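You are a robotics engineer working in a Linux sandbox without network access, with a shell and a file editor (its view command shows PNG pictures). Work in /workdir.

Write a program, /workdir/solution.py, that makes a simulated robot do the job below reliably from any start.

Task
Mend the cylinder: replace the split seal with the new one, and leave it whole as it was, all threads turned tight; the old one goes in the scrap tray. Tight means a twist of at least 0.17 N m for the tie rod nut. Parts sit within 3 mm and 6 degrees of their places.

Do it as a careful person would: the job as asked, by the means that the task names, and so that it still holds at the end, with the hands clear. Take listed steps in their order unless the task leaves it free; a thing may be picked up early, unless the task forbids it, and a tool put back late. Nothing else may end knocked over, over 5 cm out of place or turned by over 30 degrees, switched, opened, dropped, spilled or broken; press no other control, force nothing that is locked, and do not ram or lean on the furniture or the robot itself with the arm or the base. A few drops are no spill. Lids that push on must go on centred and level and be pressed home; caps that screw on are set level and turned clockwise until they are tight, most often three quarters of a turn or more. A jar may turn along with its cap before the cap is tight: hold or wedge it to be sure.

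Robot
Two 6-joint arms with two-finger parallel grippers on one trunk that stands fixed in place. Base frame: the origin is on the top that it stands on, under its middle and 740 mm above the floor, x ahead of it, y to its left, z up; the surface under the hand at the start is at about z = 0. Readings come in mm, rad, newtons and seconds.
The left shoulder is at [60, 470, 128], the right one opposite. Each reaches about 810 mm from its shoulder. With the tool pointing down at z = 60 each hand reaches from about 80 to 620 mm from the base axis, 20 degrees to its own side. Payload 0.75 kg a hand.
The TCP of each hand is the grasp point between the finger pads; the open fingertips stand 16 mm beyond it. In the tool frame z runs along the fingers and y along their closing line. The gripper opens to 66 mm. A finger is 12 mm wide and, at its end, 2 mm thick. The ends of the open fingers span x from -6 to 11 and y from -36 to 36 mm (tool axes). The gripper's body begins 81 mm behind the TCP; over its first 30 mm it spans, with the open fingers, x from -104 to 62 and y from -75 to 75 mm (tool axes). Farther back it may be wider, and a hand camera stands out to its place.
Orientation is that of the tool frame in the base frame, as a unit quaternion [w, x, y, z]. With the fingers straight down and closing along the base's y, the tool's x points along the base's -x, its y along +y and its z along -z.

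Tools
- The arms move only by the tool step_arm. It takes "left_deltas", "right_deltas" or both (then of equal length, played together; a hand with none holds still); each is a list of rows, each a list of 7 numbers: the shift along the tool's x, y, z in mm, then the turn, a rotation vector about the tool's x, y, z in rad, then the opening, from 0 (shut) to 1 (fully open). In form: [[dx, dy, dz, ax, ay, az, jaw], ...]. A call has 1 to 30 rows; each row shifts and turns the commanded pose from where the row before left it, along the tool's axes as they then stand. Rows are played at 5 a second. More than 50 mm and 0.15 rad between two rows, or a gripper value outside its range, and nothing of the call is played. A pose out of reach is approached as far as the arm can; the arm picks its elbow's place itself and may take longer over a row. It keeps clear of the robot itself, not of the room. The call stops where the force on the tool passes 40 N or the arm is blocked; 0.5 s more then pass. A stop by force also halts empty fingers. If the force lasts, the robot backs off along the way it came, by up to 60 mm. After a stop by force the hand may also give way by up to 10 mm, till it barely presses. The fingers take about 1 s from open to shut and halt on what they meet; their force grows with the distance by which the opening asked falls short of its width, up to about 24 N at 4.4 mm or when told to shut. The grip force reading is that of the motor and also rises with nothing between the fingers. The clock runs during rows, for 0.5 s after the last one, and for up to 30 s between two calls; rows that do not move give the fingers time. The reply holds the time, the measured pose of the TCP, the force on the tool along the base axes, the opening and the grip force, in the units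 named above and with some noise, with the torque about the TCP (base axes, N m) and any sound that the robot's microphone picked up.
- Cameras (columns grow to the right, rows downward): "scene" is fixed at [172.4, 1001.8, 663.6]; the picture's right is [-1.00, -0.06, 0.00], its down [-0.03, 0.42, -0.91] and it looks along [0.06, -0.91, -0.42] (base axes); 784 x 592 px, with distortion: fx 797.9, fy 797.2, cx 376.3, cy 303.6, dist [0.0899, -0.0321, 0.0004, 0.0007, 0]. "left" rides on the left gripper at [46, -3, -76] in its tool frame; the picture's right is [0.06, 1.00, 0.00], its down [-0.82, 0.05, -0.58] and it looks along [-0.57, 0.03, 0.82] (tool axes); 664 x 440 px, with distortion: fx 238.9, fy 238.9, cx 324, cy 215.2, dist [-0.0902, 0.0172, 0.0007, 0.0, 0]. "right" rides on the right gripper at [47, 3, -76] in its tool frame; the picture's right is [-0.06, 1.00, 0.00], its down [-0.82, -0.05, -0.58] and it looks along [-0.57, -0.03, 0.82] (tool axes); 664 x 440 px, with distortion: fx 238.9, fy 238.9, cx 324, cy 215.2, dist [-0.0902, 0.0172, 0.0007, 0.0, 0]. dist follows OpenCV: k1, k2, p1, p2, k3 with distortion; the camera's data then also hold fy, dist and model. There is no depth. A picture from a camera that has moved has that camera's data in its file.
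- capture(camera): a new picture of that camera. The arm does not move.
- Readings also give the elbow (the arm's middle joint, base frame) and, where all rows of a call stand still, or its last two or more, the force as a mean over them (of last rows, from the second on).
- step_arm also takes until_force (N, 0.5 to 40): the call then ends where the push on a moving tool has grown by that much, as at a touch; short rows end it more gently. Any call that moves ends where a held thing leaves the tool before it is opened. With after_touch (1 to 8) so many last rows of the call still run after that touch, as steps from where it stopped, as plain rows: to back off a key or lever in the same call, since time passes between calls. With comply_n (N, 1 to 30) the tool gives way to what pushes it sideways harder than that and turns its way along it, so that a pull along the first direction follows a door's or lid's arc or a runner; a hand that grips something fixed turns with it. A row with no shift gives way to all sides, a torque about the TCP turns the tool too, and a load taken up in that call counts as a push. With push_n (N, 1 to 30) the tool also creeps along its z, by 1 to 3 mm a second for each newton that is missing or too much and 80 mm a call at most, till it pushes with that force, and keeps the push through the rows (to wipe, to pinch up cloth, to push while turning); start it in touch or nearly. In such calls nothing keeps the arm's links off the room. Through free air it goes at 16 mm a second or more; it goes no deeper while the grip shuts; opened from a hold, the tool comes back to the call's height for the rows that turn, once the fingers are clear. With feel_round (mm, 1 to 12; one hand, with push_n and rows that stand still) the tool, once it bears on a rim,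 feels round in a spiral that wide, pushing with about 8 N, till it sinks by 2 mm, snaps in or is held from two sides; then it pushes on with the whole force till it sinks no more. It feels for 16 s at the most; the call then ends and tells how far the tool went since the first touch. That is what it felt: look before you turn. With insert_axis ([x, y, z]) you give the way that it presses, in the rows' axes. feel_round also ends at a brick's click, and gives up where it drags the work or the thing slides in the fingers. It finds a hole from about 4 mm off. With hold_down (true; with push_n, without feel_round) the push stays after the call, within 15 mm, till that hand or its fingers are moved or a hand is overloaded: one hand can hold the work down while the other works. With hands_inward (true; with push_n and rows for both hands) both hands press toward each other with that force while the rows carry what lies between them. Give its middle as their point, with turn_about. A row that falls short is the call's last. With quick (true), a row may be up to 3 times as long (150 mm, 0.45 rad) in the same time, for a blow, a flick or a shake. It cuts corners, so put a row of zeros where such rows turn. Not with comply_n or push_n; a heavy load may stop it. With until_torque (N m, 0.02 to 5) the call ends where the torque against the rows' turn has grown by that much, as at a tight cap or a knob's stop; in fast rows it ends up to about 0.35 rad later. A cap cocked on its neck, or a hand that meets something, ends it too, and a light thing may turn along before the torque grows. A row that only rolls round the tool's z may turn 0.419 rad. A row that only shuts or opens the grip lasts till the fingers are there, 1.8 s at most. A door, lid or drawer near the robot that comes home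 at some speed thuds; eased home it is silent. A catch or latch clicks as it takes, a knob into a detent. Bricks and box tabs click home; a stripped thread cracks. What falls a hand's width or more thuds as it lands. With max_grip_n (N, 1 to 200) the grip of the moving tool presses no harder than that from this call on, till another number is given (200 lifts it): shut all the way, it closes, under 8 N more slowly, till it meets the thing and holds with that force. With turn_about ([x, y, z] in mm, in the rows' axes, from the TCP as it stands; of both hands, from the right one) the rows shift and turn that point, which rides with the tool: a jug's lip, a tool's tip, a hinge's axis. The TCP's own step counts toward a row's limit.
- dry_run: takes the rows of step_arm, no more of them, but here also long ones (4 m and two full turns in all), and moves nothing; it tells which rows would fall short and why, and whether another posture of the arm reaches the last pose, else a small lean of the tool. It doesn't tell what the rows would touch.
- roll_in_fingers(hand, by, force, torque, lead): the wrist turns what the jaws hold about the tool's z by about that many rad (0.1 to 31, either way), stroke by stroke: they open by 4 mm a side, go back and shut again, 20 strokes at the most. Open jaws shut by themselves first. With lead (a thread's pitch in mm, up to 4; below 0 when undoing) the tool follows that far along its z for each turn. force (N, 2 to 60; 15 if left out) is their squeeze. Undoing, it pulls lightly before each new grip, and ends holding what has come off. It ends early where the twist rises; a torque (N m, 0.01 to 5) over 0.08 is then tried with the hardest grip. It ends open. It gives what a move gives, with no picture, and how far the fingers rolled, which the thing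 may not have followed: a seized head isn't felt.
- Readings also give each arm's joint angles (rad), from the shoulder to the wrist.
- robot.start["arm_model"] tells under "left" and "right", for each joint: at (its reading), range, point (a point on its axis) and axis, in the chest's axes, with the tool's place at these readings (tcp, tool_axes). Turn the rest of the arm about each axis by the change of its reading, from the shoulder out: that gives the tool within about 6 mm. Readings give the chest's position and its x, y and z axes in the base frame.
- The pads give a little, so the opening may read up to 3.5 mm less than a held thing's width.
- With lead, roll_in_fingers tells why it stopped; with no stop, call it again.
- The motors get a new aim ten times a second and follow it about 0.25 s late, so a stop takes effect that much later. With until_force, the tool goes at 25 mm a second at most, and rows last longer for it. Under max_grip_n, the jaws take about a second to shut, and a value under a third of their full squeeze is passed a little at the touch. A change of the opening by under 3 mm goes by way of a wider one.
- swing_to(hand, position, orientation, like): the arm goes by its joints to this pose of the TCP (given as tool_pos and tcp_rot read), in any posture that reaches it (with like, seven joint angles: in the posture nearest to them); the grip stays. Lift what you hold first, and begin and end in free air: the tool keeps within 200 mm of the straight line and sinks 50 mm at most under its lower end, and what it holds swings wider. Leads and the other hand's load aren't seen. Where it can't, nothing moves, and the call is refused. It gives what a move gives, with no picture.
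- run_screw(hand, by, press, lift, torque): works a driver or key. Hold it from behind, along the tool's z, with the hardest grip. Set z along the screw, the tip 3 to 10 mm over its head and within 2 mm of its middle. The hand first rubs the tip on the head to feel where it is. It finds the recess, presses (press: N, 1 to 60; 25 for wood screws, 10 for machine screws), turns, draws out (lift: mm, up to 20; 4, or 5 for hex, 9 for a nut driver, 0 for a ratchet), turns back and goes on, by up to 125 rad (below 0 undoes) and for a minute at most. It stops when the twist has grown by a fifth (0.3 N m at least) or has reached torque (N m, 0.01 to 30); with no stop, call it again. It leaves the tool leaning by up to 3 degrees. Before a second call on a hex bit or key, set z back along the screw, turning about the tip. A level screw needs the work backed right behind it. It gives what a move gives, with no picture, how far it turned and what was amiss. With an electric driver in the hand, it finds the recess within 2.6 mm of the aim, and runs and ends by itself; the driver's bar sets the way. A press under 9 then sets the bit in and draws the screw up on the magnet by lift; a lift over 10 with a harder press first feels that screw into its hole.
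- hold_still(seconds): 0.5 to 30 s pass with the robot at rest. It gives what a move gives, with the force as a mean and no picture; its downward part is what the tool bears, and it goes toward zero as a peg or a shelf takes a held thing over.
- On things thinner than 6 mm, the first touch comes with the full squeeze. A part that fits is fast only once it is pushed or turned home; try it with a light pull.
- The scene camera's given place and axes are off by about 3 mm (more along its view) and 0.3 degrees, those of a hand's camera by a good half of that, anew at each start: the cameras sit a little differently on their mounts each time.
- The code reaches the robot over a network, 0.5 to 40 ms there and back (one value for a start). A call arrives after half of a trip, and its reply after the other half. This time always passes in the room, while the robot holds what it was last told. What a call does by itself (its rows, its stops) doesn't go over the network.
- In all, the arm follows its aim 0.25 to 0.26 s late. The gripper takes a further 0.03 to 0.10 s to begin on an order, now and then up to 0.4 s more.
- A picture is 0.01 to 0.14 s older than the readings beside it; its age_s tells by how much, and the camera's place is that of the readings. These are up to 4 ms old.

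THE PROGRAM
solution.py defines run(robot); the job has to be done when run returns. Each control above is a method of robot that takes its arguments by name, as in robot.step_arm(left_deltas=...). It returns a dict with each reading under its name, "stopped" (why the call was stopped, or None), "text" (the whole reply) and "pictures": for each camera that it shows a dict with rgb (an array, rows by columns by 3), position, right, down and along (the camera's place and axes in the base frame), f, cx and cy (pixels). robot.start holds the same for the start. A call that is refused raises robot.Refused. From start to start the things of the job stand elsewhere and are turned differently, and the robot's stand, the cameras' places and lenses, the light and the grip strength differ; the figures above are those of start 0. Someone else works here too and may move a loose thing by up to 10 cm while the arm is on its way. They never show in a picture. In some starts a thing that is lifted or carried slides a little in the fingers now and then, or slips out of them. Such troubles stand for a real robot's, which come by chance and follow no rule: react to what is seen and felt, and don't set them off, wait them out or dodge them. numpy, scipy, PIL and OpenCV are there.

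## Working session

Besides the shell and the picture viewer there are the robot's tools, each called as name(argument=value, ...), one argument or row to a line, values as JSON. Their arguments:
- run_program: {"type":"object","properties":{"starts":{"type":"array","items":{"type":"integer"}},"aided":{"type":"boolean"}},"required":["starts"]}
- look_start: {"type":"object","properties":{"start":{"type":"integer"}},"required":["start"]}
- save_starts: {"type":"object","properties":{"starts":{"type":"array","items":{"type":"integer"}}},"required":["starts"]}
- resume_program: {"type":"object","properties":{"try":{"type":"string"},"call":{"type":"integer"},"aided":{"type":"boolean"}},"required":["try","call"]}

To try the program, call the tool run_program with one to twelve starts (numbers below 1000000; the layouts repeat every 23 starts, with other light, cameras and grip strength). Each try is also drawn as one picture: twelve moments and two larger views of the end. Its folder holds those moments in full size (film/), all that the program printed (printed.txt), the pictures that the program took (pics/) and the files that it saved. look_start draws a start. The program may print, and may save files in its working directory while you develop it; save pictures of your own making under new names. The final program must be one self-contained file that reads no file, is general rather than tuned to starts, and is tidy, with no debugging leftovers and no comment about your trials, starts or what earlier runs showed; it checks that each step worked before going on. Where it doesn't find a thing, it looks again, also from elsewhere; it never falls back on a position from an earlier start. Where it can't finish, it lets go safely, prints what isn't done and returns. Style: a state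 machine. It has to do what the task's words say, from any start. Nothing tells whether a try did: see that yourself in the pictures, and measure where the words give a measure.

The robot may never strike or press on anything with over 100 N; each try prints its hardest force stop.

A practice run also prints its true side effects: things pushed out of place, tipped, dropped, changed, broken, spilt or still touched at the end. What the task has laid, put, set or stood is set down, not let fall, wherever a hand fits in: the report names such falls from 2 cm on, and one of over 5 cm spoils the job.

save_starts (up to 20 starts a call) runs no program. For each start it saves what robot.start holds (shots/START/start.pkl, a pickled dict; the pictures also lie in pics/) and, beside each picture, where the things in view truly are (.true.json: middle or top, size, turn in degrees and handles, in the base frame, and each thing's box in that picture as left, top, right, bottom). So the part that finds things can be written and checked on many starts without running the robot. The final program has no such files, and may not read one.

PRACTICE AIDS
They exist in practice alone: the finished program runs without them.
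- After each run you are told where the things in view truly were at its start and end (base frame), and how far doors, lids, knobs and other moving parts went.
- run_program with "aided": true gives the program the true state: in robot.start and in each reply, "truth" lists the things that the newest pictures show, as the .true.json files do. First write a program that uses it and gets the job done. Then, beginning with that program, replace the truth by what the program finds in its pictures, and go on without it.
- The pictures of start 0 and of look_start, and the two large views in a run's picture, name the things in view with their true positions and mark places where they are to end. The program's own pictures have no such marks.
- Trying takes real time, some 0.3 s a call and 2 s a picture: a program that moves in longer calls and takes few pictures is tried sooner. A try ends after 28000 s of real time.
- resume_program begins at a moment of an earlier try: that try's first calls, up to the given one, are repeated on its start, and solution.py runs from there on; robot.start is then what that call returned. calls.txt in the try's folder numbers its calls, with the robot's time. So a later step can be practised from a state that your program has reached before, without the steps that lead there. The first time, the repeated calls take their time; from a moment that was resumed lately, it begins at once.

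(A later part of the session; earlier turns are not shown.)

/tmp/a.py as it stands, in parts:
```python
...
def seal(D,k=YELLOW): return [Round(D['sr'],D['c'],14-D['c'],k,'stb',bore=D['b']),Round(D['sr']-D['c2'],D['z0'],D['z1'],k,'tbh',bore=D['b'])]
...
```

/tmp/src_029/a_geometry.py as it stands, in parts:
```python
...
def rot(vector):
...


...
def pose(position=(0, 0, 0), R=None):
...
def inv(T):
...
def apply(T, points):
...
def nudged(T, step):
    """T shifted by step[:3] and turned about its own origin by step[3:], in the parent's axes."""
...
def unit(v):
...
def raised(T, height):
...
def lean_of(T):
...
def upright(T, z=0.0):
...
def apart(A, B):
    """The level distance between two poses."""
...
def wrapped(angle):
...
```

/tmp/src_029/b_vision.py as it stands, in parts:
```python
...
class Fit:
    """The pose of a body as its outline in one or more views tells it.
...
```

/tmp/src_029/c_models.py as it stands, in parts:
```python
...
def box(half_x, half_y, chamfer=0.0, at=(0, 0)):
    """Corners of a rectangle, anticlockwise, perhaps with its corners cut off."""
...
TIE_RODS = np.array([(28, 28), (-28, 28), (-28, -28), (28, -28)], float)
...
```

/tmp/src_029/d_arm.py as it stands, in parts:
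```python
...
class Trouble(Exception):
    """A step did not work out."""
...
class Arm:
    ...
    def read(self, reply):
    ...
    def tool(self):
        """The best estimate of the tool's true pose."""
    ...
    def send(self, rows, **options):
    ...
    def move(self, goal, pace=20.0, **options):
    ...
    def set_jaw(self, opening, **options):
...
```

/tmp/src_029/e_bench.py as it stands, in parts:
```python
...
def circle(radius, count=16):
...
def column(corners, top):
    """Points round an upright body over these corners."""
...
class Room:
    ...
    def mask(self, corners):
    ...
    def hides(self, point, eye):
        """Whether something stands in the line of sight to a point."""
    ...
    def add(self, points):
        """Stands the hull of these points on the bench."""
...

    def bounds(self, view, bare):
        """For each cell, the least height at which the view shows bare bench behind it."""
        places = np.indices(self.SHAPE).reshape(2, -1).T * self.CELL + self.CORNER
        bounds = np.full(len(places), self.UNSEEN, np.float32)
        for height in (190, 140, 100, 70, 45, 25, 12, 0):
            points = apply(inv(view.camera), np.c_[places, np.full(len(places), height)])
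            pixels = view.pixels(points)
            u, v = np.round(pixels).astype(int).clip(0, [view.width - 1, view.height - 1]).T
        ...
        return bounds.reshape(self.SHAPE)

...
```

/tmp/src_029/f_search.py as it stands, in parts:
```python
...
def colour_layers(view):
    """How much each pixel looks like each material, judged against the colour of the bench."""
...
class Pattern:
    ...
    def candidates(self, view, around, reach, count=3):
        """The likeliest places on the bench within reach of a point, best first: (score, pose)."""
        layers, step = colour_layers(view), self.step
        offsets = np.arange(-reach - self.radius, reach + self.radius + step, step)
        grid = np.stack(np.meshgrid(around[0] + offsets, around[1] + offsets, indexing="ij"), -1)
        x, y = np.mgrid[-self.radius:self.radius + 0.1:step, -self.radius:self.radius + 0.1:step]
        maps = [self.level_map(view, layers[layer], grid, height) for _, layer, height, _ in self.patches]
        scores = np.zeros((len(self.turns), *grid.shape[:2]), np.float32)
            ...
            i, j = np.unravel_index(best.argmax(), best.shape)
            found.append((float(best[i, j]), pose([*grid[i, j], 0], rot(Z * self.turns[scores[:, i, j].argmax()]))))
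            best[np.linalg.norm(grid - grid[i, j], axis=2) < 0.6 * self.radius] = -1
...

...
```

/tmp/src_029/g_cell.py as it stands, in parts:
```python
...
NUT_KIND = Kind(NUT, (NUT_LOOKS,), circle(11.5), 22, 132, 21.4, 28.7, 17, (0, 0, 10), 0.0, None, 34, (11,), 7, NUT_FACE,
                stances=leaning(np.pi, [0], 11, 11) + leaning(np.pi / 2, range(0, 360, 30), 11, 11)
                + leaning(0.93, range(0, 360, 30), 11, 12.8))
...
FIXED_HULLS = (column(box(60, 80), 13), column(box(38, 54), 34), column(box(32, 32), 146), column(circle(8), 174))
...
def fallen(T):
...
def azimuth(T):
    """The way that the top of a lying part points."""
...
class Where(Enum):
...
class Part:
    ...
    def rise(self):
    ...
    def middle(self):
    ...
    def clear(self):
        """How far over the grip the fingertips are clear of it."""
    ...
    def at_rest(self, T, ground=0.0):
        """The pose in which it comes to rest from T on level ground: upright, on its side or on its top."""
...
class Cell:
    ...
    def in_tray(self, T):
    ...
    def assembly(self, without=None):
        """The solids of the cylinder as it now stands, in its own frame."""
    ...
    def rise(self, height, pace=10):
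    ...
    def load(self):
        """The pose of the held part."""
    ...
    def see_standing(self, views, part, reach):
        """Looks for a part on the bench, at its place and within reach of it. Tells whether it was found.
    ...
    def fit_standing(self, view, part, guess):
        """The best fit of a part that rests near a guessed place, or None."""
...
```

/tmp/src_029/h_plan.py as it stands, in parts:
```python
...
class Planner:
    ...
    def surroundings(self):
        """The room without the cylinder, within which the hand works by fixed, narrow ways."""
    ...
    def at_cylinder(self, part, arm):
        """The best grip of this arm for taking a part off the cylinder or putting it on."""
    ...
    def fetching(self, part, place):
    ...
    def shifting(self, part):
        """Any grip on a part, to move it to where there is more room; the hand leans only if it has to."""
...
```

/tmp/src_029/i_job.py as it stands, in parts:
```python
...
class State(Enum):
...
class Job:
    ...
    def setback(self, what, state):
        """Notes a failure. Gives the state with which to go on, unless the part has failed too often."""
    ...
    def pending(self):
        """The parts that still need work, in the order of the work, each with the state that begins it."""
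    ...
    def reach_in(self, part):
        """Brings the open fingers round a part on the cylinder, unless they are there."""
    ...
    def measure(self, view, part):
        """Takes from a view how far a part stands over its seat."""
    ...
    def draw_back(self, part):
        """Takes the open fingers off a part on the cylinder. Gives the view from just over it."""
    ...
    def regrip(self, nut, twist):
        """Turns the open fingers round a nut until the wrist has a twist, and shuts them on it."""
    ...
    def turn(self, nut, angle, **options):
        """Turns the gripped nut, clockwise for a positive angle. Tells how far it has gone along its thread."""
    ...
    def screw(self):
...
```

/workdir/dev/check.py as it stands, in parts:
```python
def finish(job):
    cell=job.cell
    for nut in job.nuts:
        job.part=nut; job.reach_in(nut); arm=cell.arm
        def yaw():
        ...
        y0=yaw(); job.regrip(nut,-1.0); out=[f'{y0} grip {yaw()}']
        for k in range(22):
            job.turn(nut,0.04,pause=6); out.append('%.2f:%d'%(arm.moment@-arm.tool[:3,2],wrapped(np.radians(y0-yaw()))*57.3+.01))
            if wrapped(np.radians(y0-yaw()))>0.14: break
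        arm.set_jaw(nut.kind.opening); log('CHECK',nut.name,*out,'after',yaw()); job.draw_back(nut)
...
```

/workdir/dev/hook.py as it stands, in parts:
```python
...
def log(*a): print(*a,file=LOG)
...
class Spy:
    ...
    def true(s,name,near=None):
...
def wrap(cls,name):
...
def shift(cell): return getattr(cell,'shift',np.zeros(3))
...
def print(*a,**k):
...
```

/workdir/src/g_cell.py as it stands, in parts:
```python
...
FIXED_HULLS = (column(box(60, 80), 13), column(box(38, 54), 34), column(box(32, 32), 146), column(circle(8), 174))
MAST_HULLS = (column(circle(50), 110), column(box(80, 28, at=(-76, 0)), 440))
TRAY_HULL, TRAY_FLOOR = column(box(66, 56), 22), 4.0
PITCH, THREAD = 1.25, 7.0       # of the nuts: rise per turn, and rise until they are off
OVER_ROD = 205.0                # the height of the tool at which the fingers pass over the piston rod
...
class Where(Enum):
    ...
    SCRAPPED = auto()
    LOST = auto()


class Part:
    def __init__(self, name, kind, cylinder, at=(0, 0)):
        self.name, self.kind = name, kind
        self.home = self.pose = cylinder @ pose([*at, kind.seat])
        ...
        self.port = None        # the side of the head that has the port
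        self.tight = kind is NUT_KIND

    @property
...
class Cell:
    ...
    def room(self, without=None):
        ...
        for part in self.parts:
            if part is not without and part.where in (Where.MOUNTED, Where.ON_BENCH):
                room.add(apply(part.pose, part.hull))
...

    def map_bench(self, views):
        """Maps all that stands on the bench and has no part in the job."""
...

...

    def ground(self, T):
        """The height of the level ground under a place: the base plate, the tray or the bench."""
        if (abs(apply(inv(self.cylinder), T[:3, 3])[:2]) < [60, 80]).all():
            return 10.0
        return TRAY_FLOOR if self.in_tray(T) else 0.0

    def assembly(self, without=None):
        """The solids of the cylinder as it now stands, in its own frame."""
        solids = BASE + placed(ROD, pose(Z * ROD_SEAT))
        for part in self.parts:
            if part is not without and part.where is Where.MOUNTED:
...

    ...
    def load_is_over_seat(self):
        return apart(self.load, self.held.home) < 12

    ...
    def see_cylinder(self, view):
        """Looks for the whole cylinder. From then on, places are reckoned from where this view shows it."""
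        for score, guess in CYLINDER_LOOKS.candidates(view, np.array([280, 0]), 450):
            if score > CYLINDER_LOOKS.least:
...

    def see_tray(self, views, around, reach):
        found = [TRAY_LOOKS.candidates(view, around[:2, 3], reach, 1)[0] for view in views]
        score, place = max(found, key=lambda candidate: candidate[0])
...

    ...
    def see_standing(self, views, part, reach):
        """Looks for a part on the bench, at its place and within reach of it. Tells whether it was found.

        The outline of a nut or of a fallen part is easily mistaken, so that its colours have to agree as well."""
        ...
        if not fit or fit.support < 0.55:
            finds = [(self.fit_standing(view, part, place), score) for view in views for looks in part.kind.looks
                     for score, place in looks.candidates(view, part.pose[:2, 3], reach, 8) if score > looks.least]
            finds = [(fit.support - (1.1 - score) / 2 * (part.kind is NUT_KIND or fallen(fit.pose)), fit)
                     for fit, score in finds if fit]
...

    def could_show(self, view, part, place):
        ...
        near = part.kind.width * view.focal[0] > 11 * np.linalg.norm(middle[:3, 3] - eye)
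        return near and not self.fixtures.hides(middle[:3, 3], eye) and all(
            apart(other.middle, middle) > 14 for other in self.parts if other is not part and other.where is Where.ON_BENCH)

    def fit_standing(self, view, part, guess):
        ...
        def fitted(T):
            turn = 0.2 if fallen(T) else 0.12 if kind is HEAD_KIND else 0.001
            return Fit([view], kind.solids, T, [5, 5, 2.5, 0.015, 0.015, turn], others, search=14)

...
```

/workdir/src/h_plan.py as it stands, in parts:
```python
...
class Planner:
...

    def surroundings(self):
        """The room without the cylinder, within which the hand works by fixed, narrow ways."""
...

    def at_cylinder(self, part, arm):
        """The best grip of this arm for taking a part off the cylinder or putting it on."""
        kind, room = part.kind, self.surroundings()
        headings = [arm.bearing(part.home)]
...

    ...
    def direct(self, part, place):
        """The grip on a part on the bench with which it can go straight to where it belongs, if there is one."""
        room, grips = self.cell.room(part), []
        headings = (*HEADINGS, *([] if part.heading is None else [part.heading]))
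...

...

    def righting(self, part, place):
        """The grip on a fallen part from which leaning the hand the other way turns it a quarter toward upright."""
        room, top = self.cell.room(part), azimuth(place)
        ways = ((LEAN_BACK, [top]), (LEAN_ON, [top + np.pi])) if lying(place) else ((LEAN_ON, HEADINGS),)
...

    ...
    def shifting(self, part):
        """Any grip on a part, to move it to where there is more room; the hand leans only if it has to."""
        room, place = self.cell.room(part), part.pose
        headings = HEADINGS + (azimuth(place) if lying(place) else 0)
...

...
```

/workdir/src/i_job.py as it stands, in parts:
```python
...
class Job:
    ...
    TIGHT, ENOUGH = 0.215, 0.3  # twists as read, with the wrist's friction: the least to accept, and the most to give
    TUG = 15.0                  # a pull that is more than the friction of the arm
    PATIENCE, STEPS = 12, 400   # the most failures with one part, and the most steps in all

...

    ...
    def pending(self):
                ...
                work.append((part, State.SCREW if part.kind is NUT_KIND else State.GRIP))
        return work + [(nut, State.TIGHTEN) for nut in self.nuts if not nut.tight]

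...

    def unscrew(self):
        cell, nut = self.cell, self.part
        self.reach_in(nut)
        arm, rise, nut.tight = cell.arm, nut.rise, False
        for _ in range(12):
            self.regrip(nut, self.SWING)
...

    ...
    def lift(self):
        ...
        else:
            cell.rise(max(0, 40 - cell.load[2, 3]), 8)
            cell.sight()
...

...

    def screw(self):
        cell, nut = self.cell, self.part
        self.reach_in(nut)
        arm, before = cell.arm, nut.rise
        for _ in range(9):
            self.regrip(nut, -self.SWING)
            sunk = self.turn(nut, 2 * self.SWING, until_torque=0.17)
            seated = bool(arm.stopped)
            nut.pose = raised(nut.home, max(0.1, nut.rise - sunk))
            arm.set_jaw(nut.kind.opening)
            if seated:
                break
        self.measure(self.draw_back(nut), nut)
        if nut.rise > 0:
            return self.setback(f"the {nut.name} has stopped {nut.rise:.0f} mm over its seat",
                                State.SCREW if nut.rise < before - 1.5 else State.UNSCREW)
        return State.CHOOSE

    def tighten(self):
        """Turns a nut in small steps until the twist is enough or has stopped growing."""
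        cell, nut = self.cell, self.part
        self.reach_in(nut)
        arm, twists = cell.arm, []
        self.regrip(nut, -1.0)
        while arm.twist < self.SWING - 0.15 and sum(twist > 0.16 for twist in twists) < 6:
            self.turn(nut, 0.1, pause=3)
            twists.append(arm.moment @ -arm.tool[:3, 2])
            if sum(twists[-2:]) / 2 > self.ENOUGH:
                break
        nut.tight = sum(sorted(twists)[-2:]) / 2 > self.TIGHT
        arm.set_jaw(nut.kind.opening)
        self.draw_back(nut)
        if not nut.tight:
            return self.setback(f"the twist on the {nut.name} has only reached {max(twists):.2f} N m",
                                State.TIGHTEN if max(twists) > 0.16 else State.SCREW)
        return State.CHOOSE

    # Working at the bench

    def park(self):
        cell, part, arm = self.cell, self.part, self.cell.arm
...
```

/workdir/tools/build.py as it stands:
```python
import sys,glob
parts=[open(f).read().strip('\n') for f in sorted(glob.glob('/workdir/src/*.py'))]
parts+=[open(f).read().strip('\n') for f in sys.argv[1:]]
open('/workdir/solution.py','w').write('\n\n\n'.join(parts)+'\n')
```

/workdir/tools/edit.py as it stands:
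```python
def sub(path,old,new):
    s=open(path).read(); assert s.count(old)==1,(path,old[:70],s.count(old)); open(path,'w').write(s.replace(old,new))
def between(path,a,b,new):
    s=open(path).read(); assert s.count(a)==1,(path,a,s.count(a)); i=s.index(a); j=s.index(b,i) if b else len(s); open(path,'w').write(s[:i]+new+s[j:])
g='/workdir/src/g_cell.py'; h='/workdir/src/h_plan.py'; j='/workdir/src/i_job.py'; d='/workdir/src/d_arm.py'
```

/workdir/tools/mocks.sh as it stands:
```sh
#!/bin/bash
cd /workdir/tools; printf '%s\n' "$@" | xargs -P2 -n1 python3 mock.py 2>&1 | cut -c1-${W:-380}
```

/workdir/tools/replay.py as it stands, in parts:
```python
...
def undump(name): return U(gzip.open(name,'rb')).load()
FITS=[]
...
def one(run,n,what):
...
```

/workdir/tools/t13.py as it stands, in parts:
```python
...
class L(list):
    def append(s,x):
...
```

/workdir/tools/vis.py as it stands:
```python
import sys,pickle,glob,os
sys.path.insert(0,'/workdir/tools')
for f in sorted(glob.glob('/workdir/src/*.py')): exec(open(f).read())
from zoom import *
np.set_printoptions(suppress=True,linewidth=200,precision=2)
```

```bash
cd /workdir; cat tools/mock.py; cat tools/replay.py; cat tools/regress.py
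```

```text
"""Kinematic mock: runs the state machine from survey checkpoints without vision or physics."""
import sys,glob,pickle,gzip,time,os
os.environ['OMP_NUM_THREADS']=os.environ['OPENBLAS_NUM_THREADS']='1'
for f in sorted(glob.glob('/workdir/src/*.py')): exec(compile(open(f).read(),f,'exec'))
cv2.setNumThreads(1)
np.set_printoptions(suppress=True,linewidth=200,precision=2)
class Rb:
    class Refused(Exception): pass
class U(pickle.Unpickler):
    def persistent_load(s,k): return Rb if k=='robot' else eval(k)
    def find_class(s,m,n): return globals()[n] if n in ('Job','Cell','Planner','Part','Arm','Chain','PoseError','Room') else super().find_class(m,n)
def undump(name): return U(gzip.open(name,'rb')).load()
class G: job=None; rng=None; mover=0; notes=[]; worst=99; paths=[]; out=[]
def links(arm,q):
    c=arm.chain; T=np.eye(4); P=[]
    for axis,point,turn in zip(c.axes,c.points,q-c.rest):
        P.append(apply(T,point)); R=rot(axis*turn); T=T@pose(point-R@point,R)
    return np.array(P)
def play(s,path,touching=False,**o):
    room=G.job.cell.room(); room.heights[:90,:120]=0; room.heights[:90,240:]=0
    for q in path[::3]:
        P=links(s,q); pts=np.linspace(P[2],P[4],12)-Z*35; g=room.clearance(pts)-30
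        if g<G.worst: G.worst=g; G.where=(s.side,s.tool_at(q)[:3,3].round(),G.state)
        G.elbow=min(G.elbow,q[2])
    s.angles=path[-1]
Arm.play=play; Arm.relax=lambda s,g=None:None
def set_jaw(s,w,**o):
    s.jaw=min(w,66); s.opening=s.jaw if w else G.job.part.kind.width
Arm.set_jaw=set_jaw
def roll(s,a,pause=0,**o):
    s.angles=s.angles+np.r_[0,0,0,0,0,a*s.sense]; s.stopped=None; s.moment=np.array([0,0,.32])
    if o.get('until_torque') and G.job.part.rise<1.2: s.stopped='torque'
    return abs(a)
Arm.roll=roll
def settle(s,goal,*a,**k): s.angles=s.angles_for(goal,s.angles); return True
Arm.settle=settle
Cell.sight=lambda s,*a,**k:None
Cell.tray_is_there=lambda *a:True; Cell.see_in_tray=lambda *a:True
def see_mounted(s,v,p,rises):
    p.pose=raised(p.home,p.rise*(p.rise>2.5)); return True
Cell.see_mounted=see_mounted; Cell.rod_follows=lambda *a:False; Job.distrust_grip=False
def see_standing(s,views,part,reach):
    part.where=Where.ON_BENCH
    if G.state=='FETCH' and G.mover and G.rng.random()<.25:
        G.mover-=1; room=s.room(part); r=np.linalg.norm(part.kind.corners,axis=1).max()
        for _ in range(50):
            T=pose([*(unit(G.rng.normal(size=2))*G.rng.uniform(40,100)),0])@part.pose
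            if room.clearance(T[None,:3,3])>r+12 and T[0,3]>40: part.pose=T; G.out.append(f'moved {part.name} {T[:2,3].round()}'); break
    if G.state=='FETCH' and part.kind is NUT_KIND and G.fall and part.name not in G.fell:
        G.fell.add(part.name); room=s.room(part)
        for _ in range(200):
            T=pose([*(unit(G.rng.normal(size=2))*G.rng.uniform(10,60)),0])@part.pose if G.fall==1 else pose([*(unit(G.rng.normal(size=2))*G.rng.uniform(50,140)),0])@s.cylinder
            if room.clearance(T[None,:3,3]+Z*15)>13 and T[0,3]>40:
                part.pose=part.at_rest(pose(T[:3,3],rot(Z*G.rng.uniform(0,6.3))@rot(Y*G.rng.choice([1.57,1.57,1.57,3.1,0]))),s.ground(T)); G.out.append(f'FELL {part.name} {(part.middle[:3,3]-s.cylinder[:3,3]).round()} lean {lean_of(part.pose):.1f} az {np.degrees(azimuth(part.pose)):.0f}'); break
    return True
Cell.see_standing=see_standing
_step=Job.step
def step(job,state):
    G.state=state.name; new=_step(job,state); c=job.cell
    if state.name in ('PARK','SCRAP','FETCH','GRIP','FIT') and (G.verbose or job.part.kind.tilt>.5 and not G.fall or job.part.name in G.fell): G.out.append(f'{state.name} {job.part.name} {c.arm.side[0]} {c.arm.tool[:2,3].round()} h{np.degrees(yaw_of(c.arm.tool)):.0f} t{np.pi-lean_of(c.arm.tool):.1f}'+(f' q{c.arm.angles}' if G.verbose else ''))
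    G.steps+=1; return new
Job.step=step
def print(*a): G.notes.append(' '.join(map(str,a)))
import builtins; say=builtins.print
def load(k):
    job=undump(glob.glob(f'/workdir/runs/018_start{k}/surveyed.pkl')[0] if k!=0 else '/workdir/runs/017_start0/state17.pkl')[0]
    f=job.cell.fixtures; f.heights[f.mask(column(circle(62),0))]=0; f.lean_back()
    for h in (*MAST_HULLS,*(apply(job.cell.cylinder,h) for h in FIXED_HULLS)): f.add(h)
    return job
def trial(k,seed=None,verbose=False,mover=0,fall=0):
    G.fall=fall; G.fell=set()
    job=G.job=load(k); G.rng=rng=np.random.default_rng(seed); G.notes=[]; G.out=[]; G.worst=99; G.where=None; G.elbow=9; G.steps=0; G.verbose=verbose; G.mover=mover; c=job.cell
    fresh=Job.__new__(Job); G.state='SURVEY'
    if seed:
        job.new_seal.where=Where.SCRAPPED; c.tray=None; room=c.room()
        while True:
            a=rng.uniform(-2.2,-.9); T=pose(c.cylinder[:3,3]+rng.uniform(140,300)*np.array([np.cos(a),np.sin(a),0]),rot(Z*rng.uniform(0,3.14)))
            if room.clearance(apply(T,np.mgrid[-66:67:11,-56:57:14,0:1].reshape(3,-1).T))>6: break
        c.tray=T; room=c.room()
        while True:
            a=rng.uniform(0,6.28); T=pose(c.cylinder[:3,3]+rng.uniform(100,200)*np.array([np.cos(a),np.sin(a),0]))
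            if room.clearance(T[None,:3,3])>36 and T[0,3]>50: break
        job.new_seal.pose=T; job.new_seal.where=Where.ON_BENCH
    head=f'{k}/{seed} cyl {c.cylinder[:2,3].round()} tray {c.tray[:2,3].round()} seal {job.new_seal.pose[:2,3].round()}'
    t=time.process_time()
    job.planner.reserve(job.old_seal,job.new_seal); state=State.CHOOSE
    for _ in range(job.STEPS):
        state=job.step(state)
        if state is State.DONE: break
    G.notes=[n for n in G.notes if 'last seen' not in n]; ok=len(G.notes)==1 and G.notes[0].startswith('The cyl')
    say('OK ' if ok else 'BAD',head,'steps',G.steps,'link %.0f'%G.worst,G.where if G.worst<15 else '','elbow %.2f'%G.elbow,'cpu %.0f'%(time.process_time()-t),flush=True)
    if not ok: say('   ',[n[:90] for n in G.notes[:2]+G.notes[-1:]])
    if verbose: say('\n'.join(G.out))
    elif not ok or G.steps>73: say('   ','; '.join(G.out[:40]))
    return job
def draw(job,name,extra=()):
    r=job.cell.room(); im=cv2.applyColorMap(np.uint8(np.sqrt(r.heights/440)*255),cv2.COLORMAP_JET); im[r.heights==0]=255
    for p in extra:
        i,j=r.cells(p).T; im[i.clip(0,219),j.clip(0,359)]=0
    return cv2.putText(im[::-1,::-1].copy(),name,(5,15),0,.5,(255,255,255))
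ALL=[0,*range(24,35)]
if __name__=='__main__':
    for a in sys.argv[1:]:
        k,*s=a.split('/'); v=k.endswith('v'); trial(int(k.rstrip('v')),int(s[0]) if s else None,v,int(s[1]) if len(s)>1 else 0,int(s[2]) if len(s)>2 else 0)
"""Replays saved views through the present see_mounted / see_standing. Args: run state_call view [view...]"""
import sys,glob,pickle,gzip,time,re,os
from ov import *
cv2.setNumThreads(1)
class Rb:
    class Refused(Exception): pass
import vis
class U(pickle.Unpickler):
    def persistent_load(s,k): return Rb if k=='robot' else eval(k)
    def find_class(s,m,n): return globals()[n] if n in ('Job','Cell','Planner','Part','Arm','Chain','PoseError','Room') else super().find_class(m,n)
def undump(name): return U(gzip.open(name,'rb')).load()
FITS=[]
_F=Fit.__init__
def _i(s,*a,**k): _F(s,*a,**k); FITS.append(s)
Fit.__init__=_i
def states(run):
    st=None
    for l in open(f'/workdir/runs/{run}/log.txt'):
        if l.startswith('=='): w=l.split(); st=(w[1],int(w[w.index('call')+1]))
        m=re.match(r'  sight (\d+)',l)
        if m and st: yield st,int(m.group(1))
def truth_of(part,truth,near):
    nm='tie rod nut' if part.kind is NUT_KIND else part.name
    L=sorted([t for t in truth if nm in t['name'] and 'centre' in t],key=lambda t:np.linalg.norm(np.array(t['centre'][:2])-near[:2]))
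    return L[0] if L else None
def one(run,n,what):
    (name,n0)=dict((b,a) for a,b in states(run))[n]
    job,_=undump(f'/workdir/runs/{run}/state{n0}.pkl'); c=job.cell; p=job.part; v,tool,C,parts,truth=load(run,n); FITS.clear(); t=time.process_time()
    if what=='m': ok=c.see_mounted(v,p,(0,p.kind.rest,*p.kind.gates) if name=='SEARCH' else (p.rise,))
    else: ok=c.see_standing([v],p,450 if name=='SEARCH' else 130)
    mid=p.middle[:3,3]+getattr(c,'shift',0); tr=truth_of(p,truth,mid)
    print(run,n,name,p.name,ok,mid.round(),'lean %.0f az %.0f'%(np.degrees(lean_of(p.pose)),np.degrees(azimuth(p.pose))),'truth',tr and (tr['centre'],tr['tilt'],tr['yaw']),'best',sorted([round(f.support,2) for f in FITS if f.count>15])[-3:],len(FITS),'%.1fs'%(time.process_time()-t),flush=True)
    return v,p,c
if __name__=='__main__':
    for a in sys.argv[1:]:
        if '_' in a: run=a
        elif a in 'ms': what=a
        else: one(run,int(a),what)
"""Replays the bench looks (PARK, FETCH) and mounted looks of finished runs through the present code; prints the odd ones."""
import sys; from replay import *
import io,contextlib
tot=bad=0
for run in sys.argv[1:]:
    L=open(f'/workdir/runs/{run}/log.txt').read().split('\n'); st=None; job=None
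    for k,l in enumerate(L):
        if l.startswith('=='): w=l.split(); st=(w[1],int(w[w.index('call')+1])); job=None
        m=re.match(r'  sight (\d+)',l)
        if not m or not st or st[0]=='SURVEY': continue
        nxt=next((x for x in L[k+1:k+3] if not x.startswith('  move')),'')
        what='s' if nxt.startswith('  standing') else 'm' if nxt.startswith('  mounted') else None
        if not what: continue
        if job is None: job,_=undump(f'/workdir/runs/{run}/state{st[1]}.pkl')
        c=job.cell; p=job.part; v,tool,C,parts,truth=load(run,int(m.group(1))); c.held=None
        for q,(nm,wh,T) in zip(c.parts,parts): q.where=Where[wh]; q.pose=T
        was='True' in nxt.split('[')[0]; FITS.clear()
        if what=='s': ok=c.see_standing([v],p,{'PARK':60,'FETCH':130}.get(st[0],450))
        else: ok=c.see_mounted(v,p,(0,p.kind.rest,*p.kind.gates) if st[0]=='SEARCH' else (0,THREAD/2,THREAD) if p.kind is NUT_KIND else (p.rise,))
        mid=p.middle[:3,3]+getattr(c,'shift',0); tr=truth_of(p,truth,mid); tot+=1
        err=np.array(tr['centre'])-mid if tr else np.zeros(3)
        if p.kind is HEAD_KIND: err[:2]=max(0,np.hypot(*err[:2])-6)
        if ok!=was or ok and (abs(err).max()>4.5 or (tr and abs(np.degrees(lean_of(p.pose))-tr['tilt'])>30)):
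            bad+=1; print(run,m.group(1),st[0],what,p.name,ok,'was',was,err.round(),'lean %.0f'%np.degrees(lean_of(p.pose)),tr and tr['tilt'],sorted([round(f.support,2) for f in FITS if f.count>15])[-3:],flush=True)
print('total',tot,'odd',bad)
```

```bash
cd /workdir/tools; python3 - <<'E'
from edit import *
f='/workdir/src/f_search.py'; e='/workdir/src/e_bench.py'
# search at a level
sub(f,'''        """The likeliest places on the bench within reach of a point, best first: (score, pose)."""
        layers, step = colour_layers(view), self.step
''','''        """The likeliest places within reach of a point and on its level, best first: (score, pose)."""
        layers, step, level = colour_layers(view), self.step, around[2]
''')
sub(f,"layers[layer], grid, height) for","layers[layer], grid, level + height) for")
sub(f,"pose([*grid[i, j], 0], rot","pose([*grid[i, j], level], rot")
sub(g,"np.array([280, 0]), 450)","X * 280, 450)")
sub(g,"TRAY_LOOKS.candidates(view, around[:2, 3], reach, 1)","TRAY_LOOKS.candidates(view, around[:3, 3], reach, 1)")
sub(e,'''    def bounds(self, view, bare):''','''    def clear(self, points):
        """Takes away all that stands within the hull of these points."""
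        self.heights[self.mask(points)] = 0
        self.field = None

    def bounds(self, view, bare):''')
sub(g,'''MAST_HULLS = (''','''HULLS_OVER_HEAD = (column(circle(14), 150), FIXED_HULLS[3], *(column(circle(3) + corner, 142) for corner in TIE_RODS))
MAST_HULLS = (''')
sub(g,'''TRAY_HULL, TRAY_FLOOR = column(box(66, 56), 22), 4.0
''','''TRAY_HULL, TRAY_HOLLOW = column(box(66, 56), 22), column(box(58, 48), 22)
TRAY_FLOOR, PLATE_TOP, HEAD_TOP = 4.0, 10.0, 132.5
''')
sub(g,'''    def map_bench(self, views):''','''    def surroundings(self, without=None):
        """The room without the cylinder, within which the hand works by fixed, narrow ways."""
        room = self.room(without)
        room.clear(apply(self.cylinder, column(box(62, 62), 0)))
        return room

    def room_round(self, part, place):
        """The room for a hand that grips a part at a place: without the part and without what it rests on."""
        ground = self.ground(place)
        room = self.surroundings(part) if ground == HEAD_TOP else self.room(part)
        room.heights[room.heights <= ground + 3] = 0
        hulls = []
        if ground == HEAD_TOP:
            hulls = [apply(self.cylinder, hull) for hull in HULLS_OVER_HEAD]
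            hulls += [apply(nut.pose, nut.hull) for nut in self.parts if nut is not part and nut.kind is NUT_KIND]
        elif ground == TRAY_FLOOR:
            room.clear(apply(self.tray, TRAY_HOLLOW))
            hulls = [apply(seal.pose, seal.hull) for seal in self.parts if seal.where is Where.SCRAPPED]
        for hull in hulls:
            room.add(hull)
        return room

    def map_bench(self, views):''')
between(g,'''    def ground(self, T):''','''    def assembly(''','''    def ground(self, T):
        """The height of the level ground under a place: the head, the base plate, the tray or the bench."""
        x, y, z = abs(apply(inv(self.cylinder), T[:3, 3]))
        if x < 50 and y < 50 and z > HEAD_TOP - 10:
            return HEAD_TOP
        if x < 60 and y < 80:
            return PLATE_TOP
        return TRAY_FLOOR if self.in_tray(T) else 0.0

''')
sub(g,"        return apart(self.load, self.held.home) < 12","        return apart(self.load, self.held.home) < 12 and not fallen(self.load)")
sub(g,'''            finds = [(self.fit_standing(view, part, place), score) for view in views for looks in part.kind.looks
                     for score, place in looks.candidates(view, part.pose[:2, 3], reach, 8) if score > looks.least]
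''','''            areas = [(upright(part.pose)[:3, 3], reach)]
            if part.kind is NUT_KIND and part.where is Where.LOST:
                areas.append((apply(self.cylinder, Z * HEAD_TOP), 45))
            finds = [(self.fit_standing(view, part, place), score) for view in views for looks in part.kind.looks
                     for area in areas for score, place in looks.candidates(view, *area, 8) if score > looks.least]
''')
sub(g,'''        """Looks for a part on the bench, at its place and within reach of it. Tells whether it was found.
''','''        """Looks for a loose part at its place and within reach of it, a nut also on the head. Tells whether it was found.
''')
sub(g,'''        return near and not self.fixtures.hides(middle[:3, 3], eye) and all(
            apart(other.middle, middle) > 14 for other in self.parts if other is not part and other.where is Where.ON_BENCH)
''','''        taken = [other.middle for other in self.parts if other is not part and other.where in AT_REST]
        return near and not self.fixtures.hides(middle[:3, 3], eye) and all(apart(T, middle) > 14 for T in taken)
''')
sub(g,"part.where in (Where.MOUNTED, Where.ON_BENCH):","part.where in AT_REST:")
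sub(g,'''    LOST = auto()

''','''    LOST = auto()


AT_REST = (Where.MOUNTED, Where.ON_BENCH)

''')
sub(g,'''            return Fit([view], kind.solids, T, [5, 5, 2.5, 0.015, 0.015, turn], others, search=14)''',
'''            lean = 0.15 if ground == HEAD_TOP and fallen(T) else 0.015
            return Fit([view], kind.solids, T, [5, 5, 2.5, lean, lean, turn], others, search=14)''')
between(h,'''    def surroundings(self):''','''    def at_cylinder(''','')
sub(h,"kind, room = part.kind, self.surroundings()","kind, room = part.kind, self.cell.surroundings()")
sub(h,"room, grips = self.cell.room(part), []","room, grips = self.cell.room_round(part, place), []")
sub(h,"room, top = self.cell.room(part), azimuth(place)","room, top = self.cell.room_round(part, place), azimuth(place)")
sub(h,"room, place = self.cell.room(part), part.pose","room, place = self.cell.room_round(part, part.pose), part.pose")
sub(j,"cell.rise(max(0, 40 - cell.load[2, 3]), 8)","cell.rise(max(0, cell.ground(cell.load) + 40 - cell.load[2, 3]), 8)")

# tightening in rounds
sub(g,"        self.tight = kind is NUT_KIND\n","        self.rounds = 0         # how often it still has to be tightened\n")
sub(j,'''    TUG = 15.0 ''','''    ROUNDS = 3                  # each nut that is tightened eases the others, so all are gone over crosswise this often
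    TUG = 15.0 ''')
sub(j,'''        return work + [(nut, State.TIGHTEN) for nut in self.nuts if not nut.tight]''',
'''        return work + [(nut, State.TIGHTEN) for nut in sorted(self.nuts, key=lambda nut: -nut.rounds) if nut.rounds]''')
sub(j,"        arm, rise, nut.tight = cell.arm, nut.rise, False\n","        arm, rise = cell.arm, nut.rise\n        self.unsettle_nuts()\n")
sub(j,'''    def unscrew(self):''','''    def unsettle_nuts(self):
        for nut in self.nuts:
            nut.rounds = self.ROUNDS

    def unscrew(self):''')
between(j,'''    def screw(self):''','''    # Working at the bench''','''    def screw(self):
        """Runs a nut down. The first one is eased off again, because it tips the head as long as it bears alone."""
        cell, nut = self.cell, self.part
        self.reach_in(nut)
        arm, before = cell.arm, nut.rise
        self.unsettle_nuts()
        for _ in range(9):
            self.regrip(nut, -self.SWING)
            sunk = self.turn(nut, 2 * self.SWING, until_torque=0.17)
            seated = bool(arm.stopped)
            nut.pose = raised(nut.home, max(0.1, nut.rise - sunk))
            arm.set_jaw(nut.kind.opening)
            if seated:
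                break
        if sum(other.where is Where.MOUNTED for other in self.nuts) == 1:
            self.regrip(nut, np.pi / 2)
            self.turn(nut, -np.pi)
            arm.set_jaw(nut.kind.opening)
        self.measure(self.draw_back(nut), nut)
        if nut.rise > 0:
            return self.setback(f"the {nut.name} has stopped {nut.rise:.0f} mm over its seat",
                                State.SCREW if nut.rise < before - 1.5 else State.UNSCREW)
        return State.CHOOSE

    def tighten(self):
        """Turns a nut in small steps until the twist is enough or has stopped growing."""
        cell, nut = self.cell, self.part
        self.reach_in(nut)
        arm, twists = cell.arm, []
        self.regrip(nut, -1.5)
        while arm.twist < self.SWING - 0.15 and sum(twist > 0.16 for twist in twists) < 8:
            self.turn(nut, 0.1, pause=3)
            twists.append(arm.moment @ -arm.tool[:3, 2])
            if sum(twists[-2:]) / 2 > self.ENOUGH:
                break
        arm.set_jaw(nut.kind.opening)
        self.draw_back(nut)
        if sum(sorted(twists)[-2:]) / 2 < self.TIGHT:
            return self.setback(f"the twist on the {nut.name} has only reached {max(twists):.2f} N m",
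                                State.TIGHTEN if max(twists) > 0.16 else State.SCREW)
        nut.rounds -= 1
        return State.CHOOSE

''')
E
cat > /tmp/t1.py <<'E'
import sys; sys.path.insert(0,'/workdir/tools')
from replay import *
for n in (77,79,83,86,89):
    v,p,c=one('029_start119',n,'s')
    if p.where is Where.ON_BENCH:
        pl=Planner(c); t=time.process_time(); r=pl.fetching(p,p.pose); s=pl.shifting(p)
        print('   ',[(g.arm.side,round(g.cost,1),round(np.degrees(g.heading)),round(g.tilt,2)) if g else None for g in (r,s)],time.process_time()-t)
E
python3 /tmp/t1.py
```

```text
029_start119 77 SEARCH first nut True [261.  15. 146.] lean 51 az 57 truth ([263.0, 16.0, 147.0], 105, -78.0) best [0.77, 0.88, 0.9] 54 2.2s
    [('left', np.float64(3.2), 57, -0.6), ('left', np.float64(3.7), -123, np.float64(0.38))] 2.1703459449999998
029_start119 79 SEARCH first nut True [262.  14. 143.] lean 94 az -150 truth ([263.0, 16.0, 147.0], 105, -78.0) best [0.81, 0.88, 0.96] 54 2.0s
    [None, ('right', np.float64(4.2), -330, np.float64(0.38))] 1.7503501109999995
029_start119 83 SEARCH first nut False [270.  28.  11.] lean 180 az 1 truth ([263.0, 16.0, 147.0], 105, -78.0) best [] 0 0.5s
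029_start119 86 SEARCH first nut False [270.  28.  11.] lean 180 az 1 truth ([263.0, 16.0, 147.0], 105, -78.0) best [0.29, 0.29, 0.35] 81 3.1s
029_start119 89 SEARCH first nut False [270.  28.  11.] lean 180 az 1 truth ([263.0, 16.0, 147.0], 105, -78.0) best [] 0 0.5s
```

```bash
cd /workdir/tools; python3 - <<'E'
from edit import *
sub(j,"        arm, rise = cell.arm, nut.rise\n        self.unsettle_nuts()\n","        arm, rise = cell.arm, nut.rise\n")
between(j,"    def unsettle_nuts(self):","    def unscrew(self):","")
sub(j,"        self.unsettle_nuts()\n","        for other in self.nuts:\n            other.rounds = self.ROUNDS\n")
E
cat > /tmp/t1.py <<'E'
import sys; sys.path.insert(0,'/workdir/tools')
from replay import *
for n in (77,79):
    v,p,c=one('029_start119',n,'s')
    v2=load('029_start119',69)[0]
    for k in range(2):
        FITS.clear(); ok=c.see_standing([v2],p,130); print('  close',ok,p.middle[:3,3].round(1),np.degrees([lean_of(p.pose),azimuth(p.pose)]).round(),[round(f.support,2) for f in FITS])
    pl=Planner(c); r=pl.fetching(p,p.pose); s=pl.shifting(p)
    print('   ',[(g.arm.side,round(g.cost,1),round(np.degrees(g.heading)),round(g.tilt,2)) if g else None for g in (r,s)])
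E
python3 /tmp/t1.py
cat > /tmp/t2.py <<'E'
import sys; sys.path.insert(0,'/workdir/tools')
from replay import *
job,_=undump('/workdir/runs/029_start119/state74.pkl'); c=job.cell; p=job.part; pl=job.planner; rng=np.random.default_rng(int(sys.argv[1]))
def tryit(tag,xy,z,lean,az):
    p.pose=p.at_rest(pose([*xy,0],rot(Z*az)@rot(Y*lean))@pose(-Z*11),z); p.where=Where.ON_BENCH
    g=pl.fetching(p,p.pose) or pl.shifting(p)
    print(tag,(xy-c.cylinder[:2,3]).round(),'lean %.0f az %.0f'%np.degrees([lean,az]).tolist().__iter__().__next__().__class__(0).__class__ if 0 else 'lean %.0f az %.0f'%tuple(np.degrees([lean,az])),g and (g.arm.side,round(g.cost,1),round(np.degrees(wrapped(g.heading))),round(g.tilt,2)),flush=True)
C=c.cylinder[:2,3]
if sys.argv[1]=='0':
    for xy,lean,az in (((27,8),0,0),((27,8),3.14,0),((27,6),1.57,1.57),((8,27),1.57,0),((10,27),1.57,1.57),((27,0),0,0),((-27,0),1.57,0),((0,-27),1.57,1.57),((20,18),1.57,.7),((20,18),1.57,3.9)): tryit('head',C+xy,HEAD_TOP,lean,az)
    for k in range(5): tryit('tray',apply(c.tray,[rng.uniform(-45,45),rng.uniform(-35,35),0])[:2],4,rng.choice([0,1.57,1.57]),rng.uniform(0,6.3))
else:
    for xy in ((50,20),(50,-20),(-50,10),(-50,-30),(0,66),(10,-66),(38,55),(-38,-55)):
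        for lean in (0,1.57): tryit('plate',C+xy,10,lean,rng.uniform(0,6.3))
E
python3 /tmp/t2.py 0 > /tmp/o0.txt 2>&1 & python3 /tmp/t2.py 1 > /tmp/o1.txt 2>&1; wait; cat /tmp/o0.txt /tmp/o1.txt
```

```text
029_start119 77 SEARCH first nut True [261.  15. 146.] lean 51 az 57 truth ([263.0, 16.0, 147.0], 105, -78.0) best [0.77, 0.88, 0.9] 54 2.3s
  close True [260.   15.7 144.6] [56. 28.] [0.52, 0.4, 0.43, 0.38, 0.54, 0.55, 0.36, 0.49, 0.57, 0.48, 0.47, 0.65, 0.53, 0.46, 0.43, 0.46, 0.72, 0.33, 0.46, 0.51, 0.58, 0.43, 0.47, 0.72, 0.61, 0.52, 0.57]
  close True [259.9  15.7 144.5] [55. 27.] [0.55, 0.42, 0.41, 0.4, 0.47, 0.53, 0.3, 0.46, 0.56, 0.5, 0.47, 0.65, 0.53, 0.48, 0.47, 0.42, 0.76, 0.39, 0.46, 0.52, 0.58, 0.42, 0.35, 0.74, 0.61, 0.54, 0.57]
    [('left', np.float64(4.6), 27, -0.6), ('right', np.float64(4.3), 27, np.float64(0.38))]
029_start119 79 SEARCH first nut True [262.  14. 143.] lean 94 az -150 truth ([263.0, 16.0, 147.0], 105, -78.0) best [0.81, 0.88, 0.96] 54 2.0s
  close True [262.3  17.6 144.2] [ 104. -145.] [0.42, 0.36, 0.43, 0.38, 0.52, 0.55, 0.39, 0.45, 0.54, 0.48, 0.76, 0.67, 0.54, 0.4, 0.49, 0.61, 0.68, 0.37, 0.42, 0.51, 0.6, 0.44, 0.5, 0.71, 0.61, 0.5, 0.51]
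  close True [262.3  17.6 144.2] [ 104. -145.] [0.76, 0.4, 0.61, 0.39, 0.52, 0.52, 0.39, 0.48, 0.54, 0.47, 0.75, 0.45, 0.56, 0.47, 0.5, 0.45, 0.73, 0.33, 0.32, 0.52, 0.61, 0.4, 0.62, 0.67, 0.6, 0.54, 0.4]
    [None, ('right', np.float64(4.1), -325, np.float64(0.38))]
head [27.  8.] lean 0 az 0 ('left', np.float64(6.4), -135, 0.0)
head [27.  8.] lean 180 az 0 ('left', np.float64(4.0), -135, 0.97)
head [27.  6.] lean 90 az 90 None
head [ 8. 27.] lean 90 az 0 ('left', np.float64(7.8), 30, np.float64(-0.21))
head [10. 27.] lean 90 az 90 ('left', np.float64(7.6), 30, np.float64(-0.01))
head [27.  0.] lean 0 az 0 None
head [-27.   0.] lean 90 az 0 None
head [  0. -27.] lean 90 az 90 None
head [20. 18.] lean 90 az 40 ('left', np.float64(2.7), 40, -0.6)
head [20. 18.] lean 90 az 223 ('left', np.float64(3.5), -137, np.float64(0.38))
tray [ -50. -203.] lean 0 az 6 ('right', np.float64(0.8), 90, np.float64(-0.01))
tray [ -38. -157.] lean 0 az 219 ('right', np.float64(3.1), 75, np.float64(0.18))
tray [ -44. -183.] lean 90 az 294 ('right', np.float64(0.8), -156, np.float64(-0.01))
tray [-111. -167.] lean 90 az 12 None
tray [ -41. -209.] lean 0 az 195 ('right', np.float64(1.4), 90, np.float64(-0.01))
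plate [50. 20.] lean 0 az 185 None
plate [50. 20.] lean 90 az 343 None
plate [ 50. -20.] lean 0 az 52 None
plate [ 50. -20.] lean 90 az 342 None
plate [-50.  10.] lean 0 az 113 None
plate [-50.  10.] lean 90 az 153 None
plate [-50. -30.] lean 0 az 299 None
plate [-50. -30.] lean 90 az 148 None
plate [ 0. 66.] lean 0 az 198 ('left', np.float64(5.8), -105, np.float64(0.77))
plate [ 0. 66.] lean 90 az 10 ('left', np.float64(7.6), -80, np.float64(0.77))
plate [ 10. -66.] lean 0 az 272 ('right', np.float64(7.0), 90, np.float64(0.77))
plate [ 10. -66.] lean 90 az 194 ('right', np.float64(8.3), -91, np.float64(-0.6))
plate [38. 55.] lean 0 az 119 ('left', np.float64(5.0), 60, np.float64(-0.6))
plate [38. 55.] lean 90 az 285 None
plate [-38. -55.] lean 0 az 109 ('right', np.float64(6.9), 45, np.float64(0.77))
plate [-38. -55.] lean 90 az 164 ('right', np.float64(9.6), -136, np.float64(-0.6))
```

```bash
cd /workdir; cat > dev/nutdrop.py <<'E'
S=int(os.getcwd().split('start')[-1]); RNG=np.random.default_rng(S+1000*int(os.getcwd().split('/')[-1][:3]))
class D: done=set()
if S>=200:
    @wrap(Job,'lift')
    def _(old,job):
        cell,part,arm=job.cell,job.part,job.cell.arm; over=cell.load_is_over_seat; new=old(job)
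        if over and part.kind is NUT_KIND and part.name not in D.done and len(D.done)<3 and new is State.PARK:
            D.done.add(part.name); inward=unit(cell.cylinder[:3,3]*[1,1,0]-part.home[:3,3]*[1,1,0]); way=rot(Z*RNG.uniform(-1.3,1.3))@inward
            arm.move(nudged(arm.tool,np.r_[way*RNG.uniform(3,9)-Z*RNG.uniform(0,10),np.cross(Z,way)*RNG.uniform(0,.2)]),8)
            arm.send([[0,0,0,0,0,0,30/66]]); arm.set_jaw(0); R.hold_still(seconds=1.5); R.capture(camera='scene')
            log('#### DROP',R.n,part.name,'from',(cell.load[:3,3]-cell.cylinder[:3,3]).round(),'truth',R.true('tie rod nut'),'cyl',cell.cylinder[:2,3]+shift(cell)[:2])
            raise Trouble('dropped')
        return new
    @wrap(Job,'step')
    def _(old,job,state):
        if state is State.GRIP and job.part is job.head and job.old_seal.where is Where.MOUNTED:
            job.cell.fixtures.add(apply(job.new_seal.pose,job.new_seal.hull))
            job.old_seal.where=Where.SCRAPPED; job.new_seal.where=Where.MOUNTED; job.new_seal.pose=job.new_seal.home; return State.CHOOSE
        return old(job,state)
    Job.PATIENCE=6
E
python3 - <<'E'
s=open('/workdir/dev/check.py').read()
s=s.replace("    for nut in job.nuts:\n","    if job.pending(): log('PENDING',[(p.name,t.name) for p,t in job.pending()]); return State.DONE\n    for nut in job.nuts:\n").replace("range(22)","range(12)").replace(">0.14: break",">0.045: break")
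open('/workdir/dev/check.py','w').write(s)
E
python3 tools/build.py dev/hook.py dev/check.py dev/nutdrop.py; cd tools; timeout 400 bash mocks.sh 0 25/2/1/2 2>&1 | tail
```

```text
  File "/workdir/src/i_job.py", line 144, in choose
    for part, state in self.pending():
                       ~~~~~~~~~~~~^^
  File "/workdir/src/i_job.py", line 141, in pending
    return work + [(nut, State.TIGHTEN) for nut in sorted(self.nuts, key=lambda nut: -nut.rounds) if nut.rounds]
                                                   ~~~~~~^^^^^^^^^^^^^^^^^^^^^^^^^^^^^^^^^^^^^^^^
  File "/workdir/src/i_job.py", line 141, in <lambda>
    return work + [(nut, State.TIGHTEN) for nut in sorted(self.nuts, key=lambda nut: -nut.rounds) if nut.rounds]
                                                                                      ^^^^^^^^^^
AttributeError: 'Part' object has no attribute 'rounds'
```

```bash
cd /workdir/tools; sed -i 's/Job.distrust_grip=False/Job.distrust_grip=False; Part.rounds=0/' mock.py; sed -i 's/G.steps>73/G.steps>82/' mock.py; timeout 500 bash mocks.sh 0 25/2/1/2 2>&1 | tail
```

```text
OK  0/None cyl [243.   0.] tray [ 263. -176.] seal [121. -71.] steps 90 link 80  elbow 0.66 cpu 74
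    GRIP split seal r [248.  -5.] h135 t1.0; SCRAP split seal r [ 263. -178.] h105 t0.6; FETCH new seal r [117. -77.] h60 t1.0; FIT new seal r [272. -30.] h135 t1.0
BAD 25/2 cyl [ 235. -100.] tray [ 182. -280.] seal [319.  16.] steps 140 link 50  elbow 0.62 cpu 97
    ['Setback: neither hand can get at the nut 4.', 'Setback: neither hand can get at the nut 4.', 'Not done: nut 4 (search), nut 3 (tighten), nut 2 (tighten), nut 1 (tighten)']
    moved nut 1 [  54. -123.]; FELL nut 1 [  83. -115.   11.] lean 1.6 az -59; FETCH nut 1 r [  90. -185.] h113 t0.0; FETCH nut 1 r [ 313. -218.] h-164 t0.2; PARK nut 1 r [ 392. -407.] h39 t0.0; FETCH nut 1 r [ 384. -403.] h129 t0.6; PARK nut 1 r [ 388. -416.] h68 t1.0; FETCH nut 1 r [ 390. -410.] h68 t0.0; FIT nut 1 r [263. -72.] h63 t0.0; FELL nut 2 [ 37. 116.  11.] lean 1.6 
```

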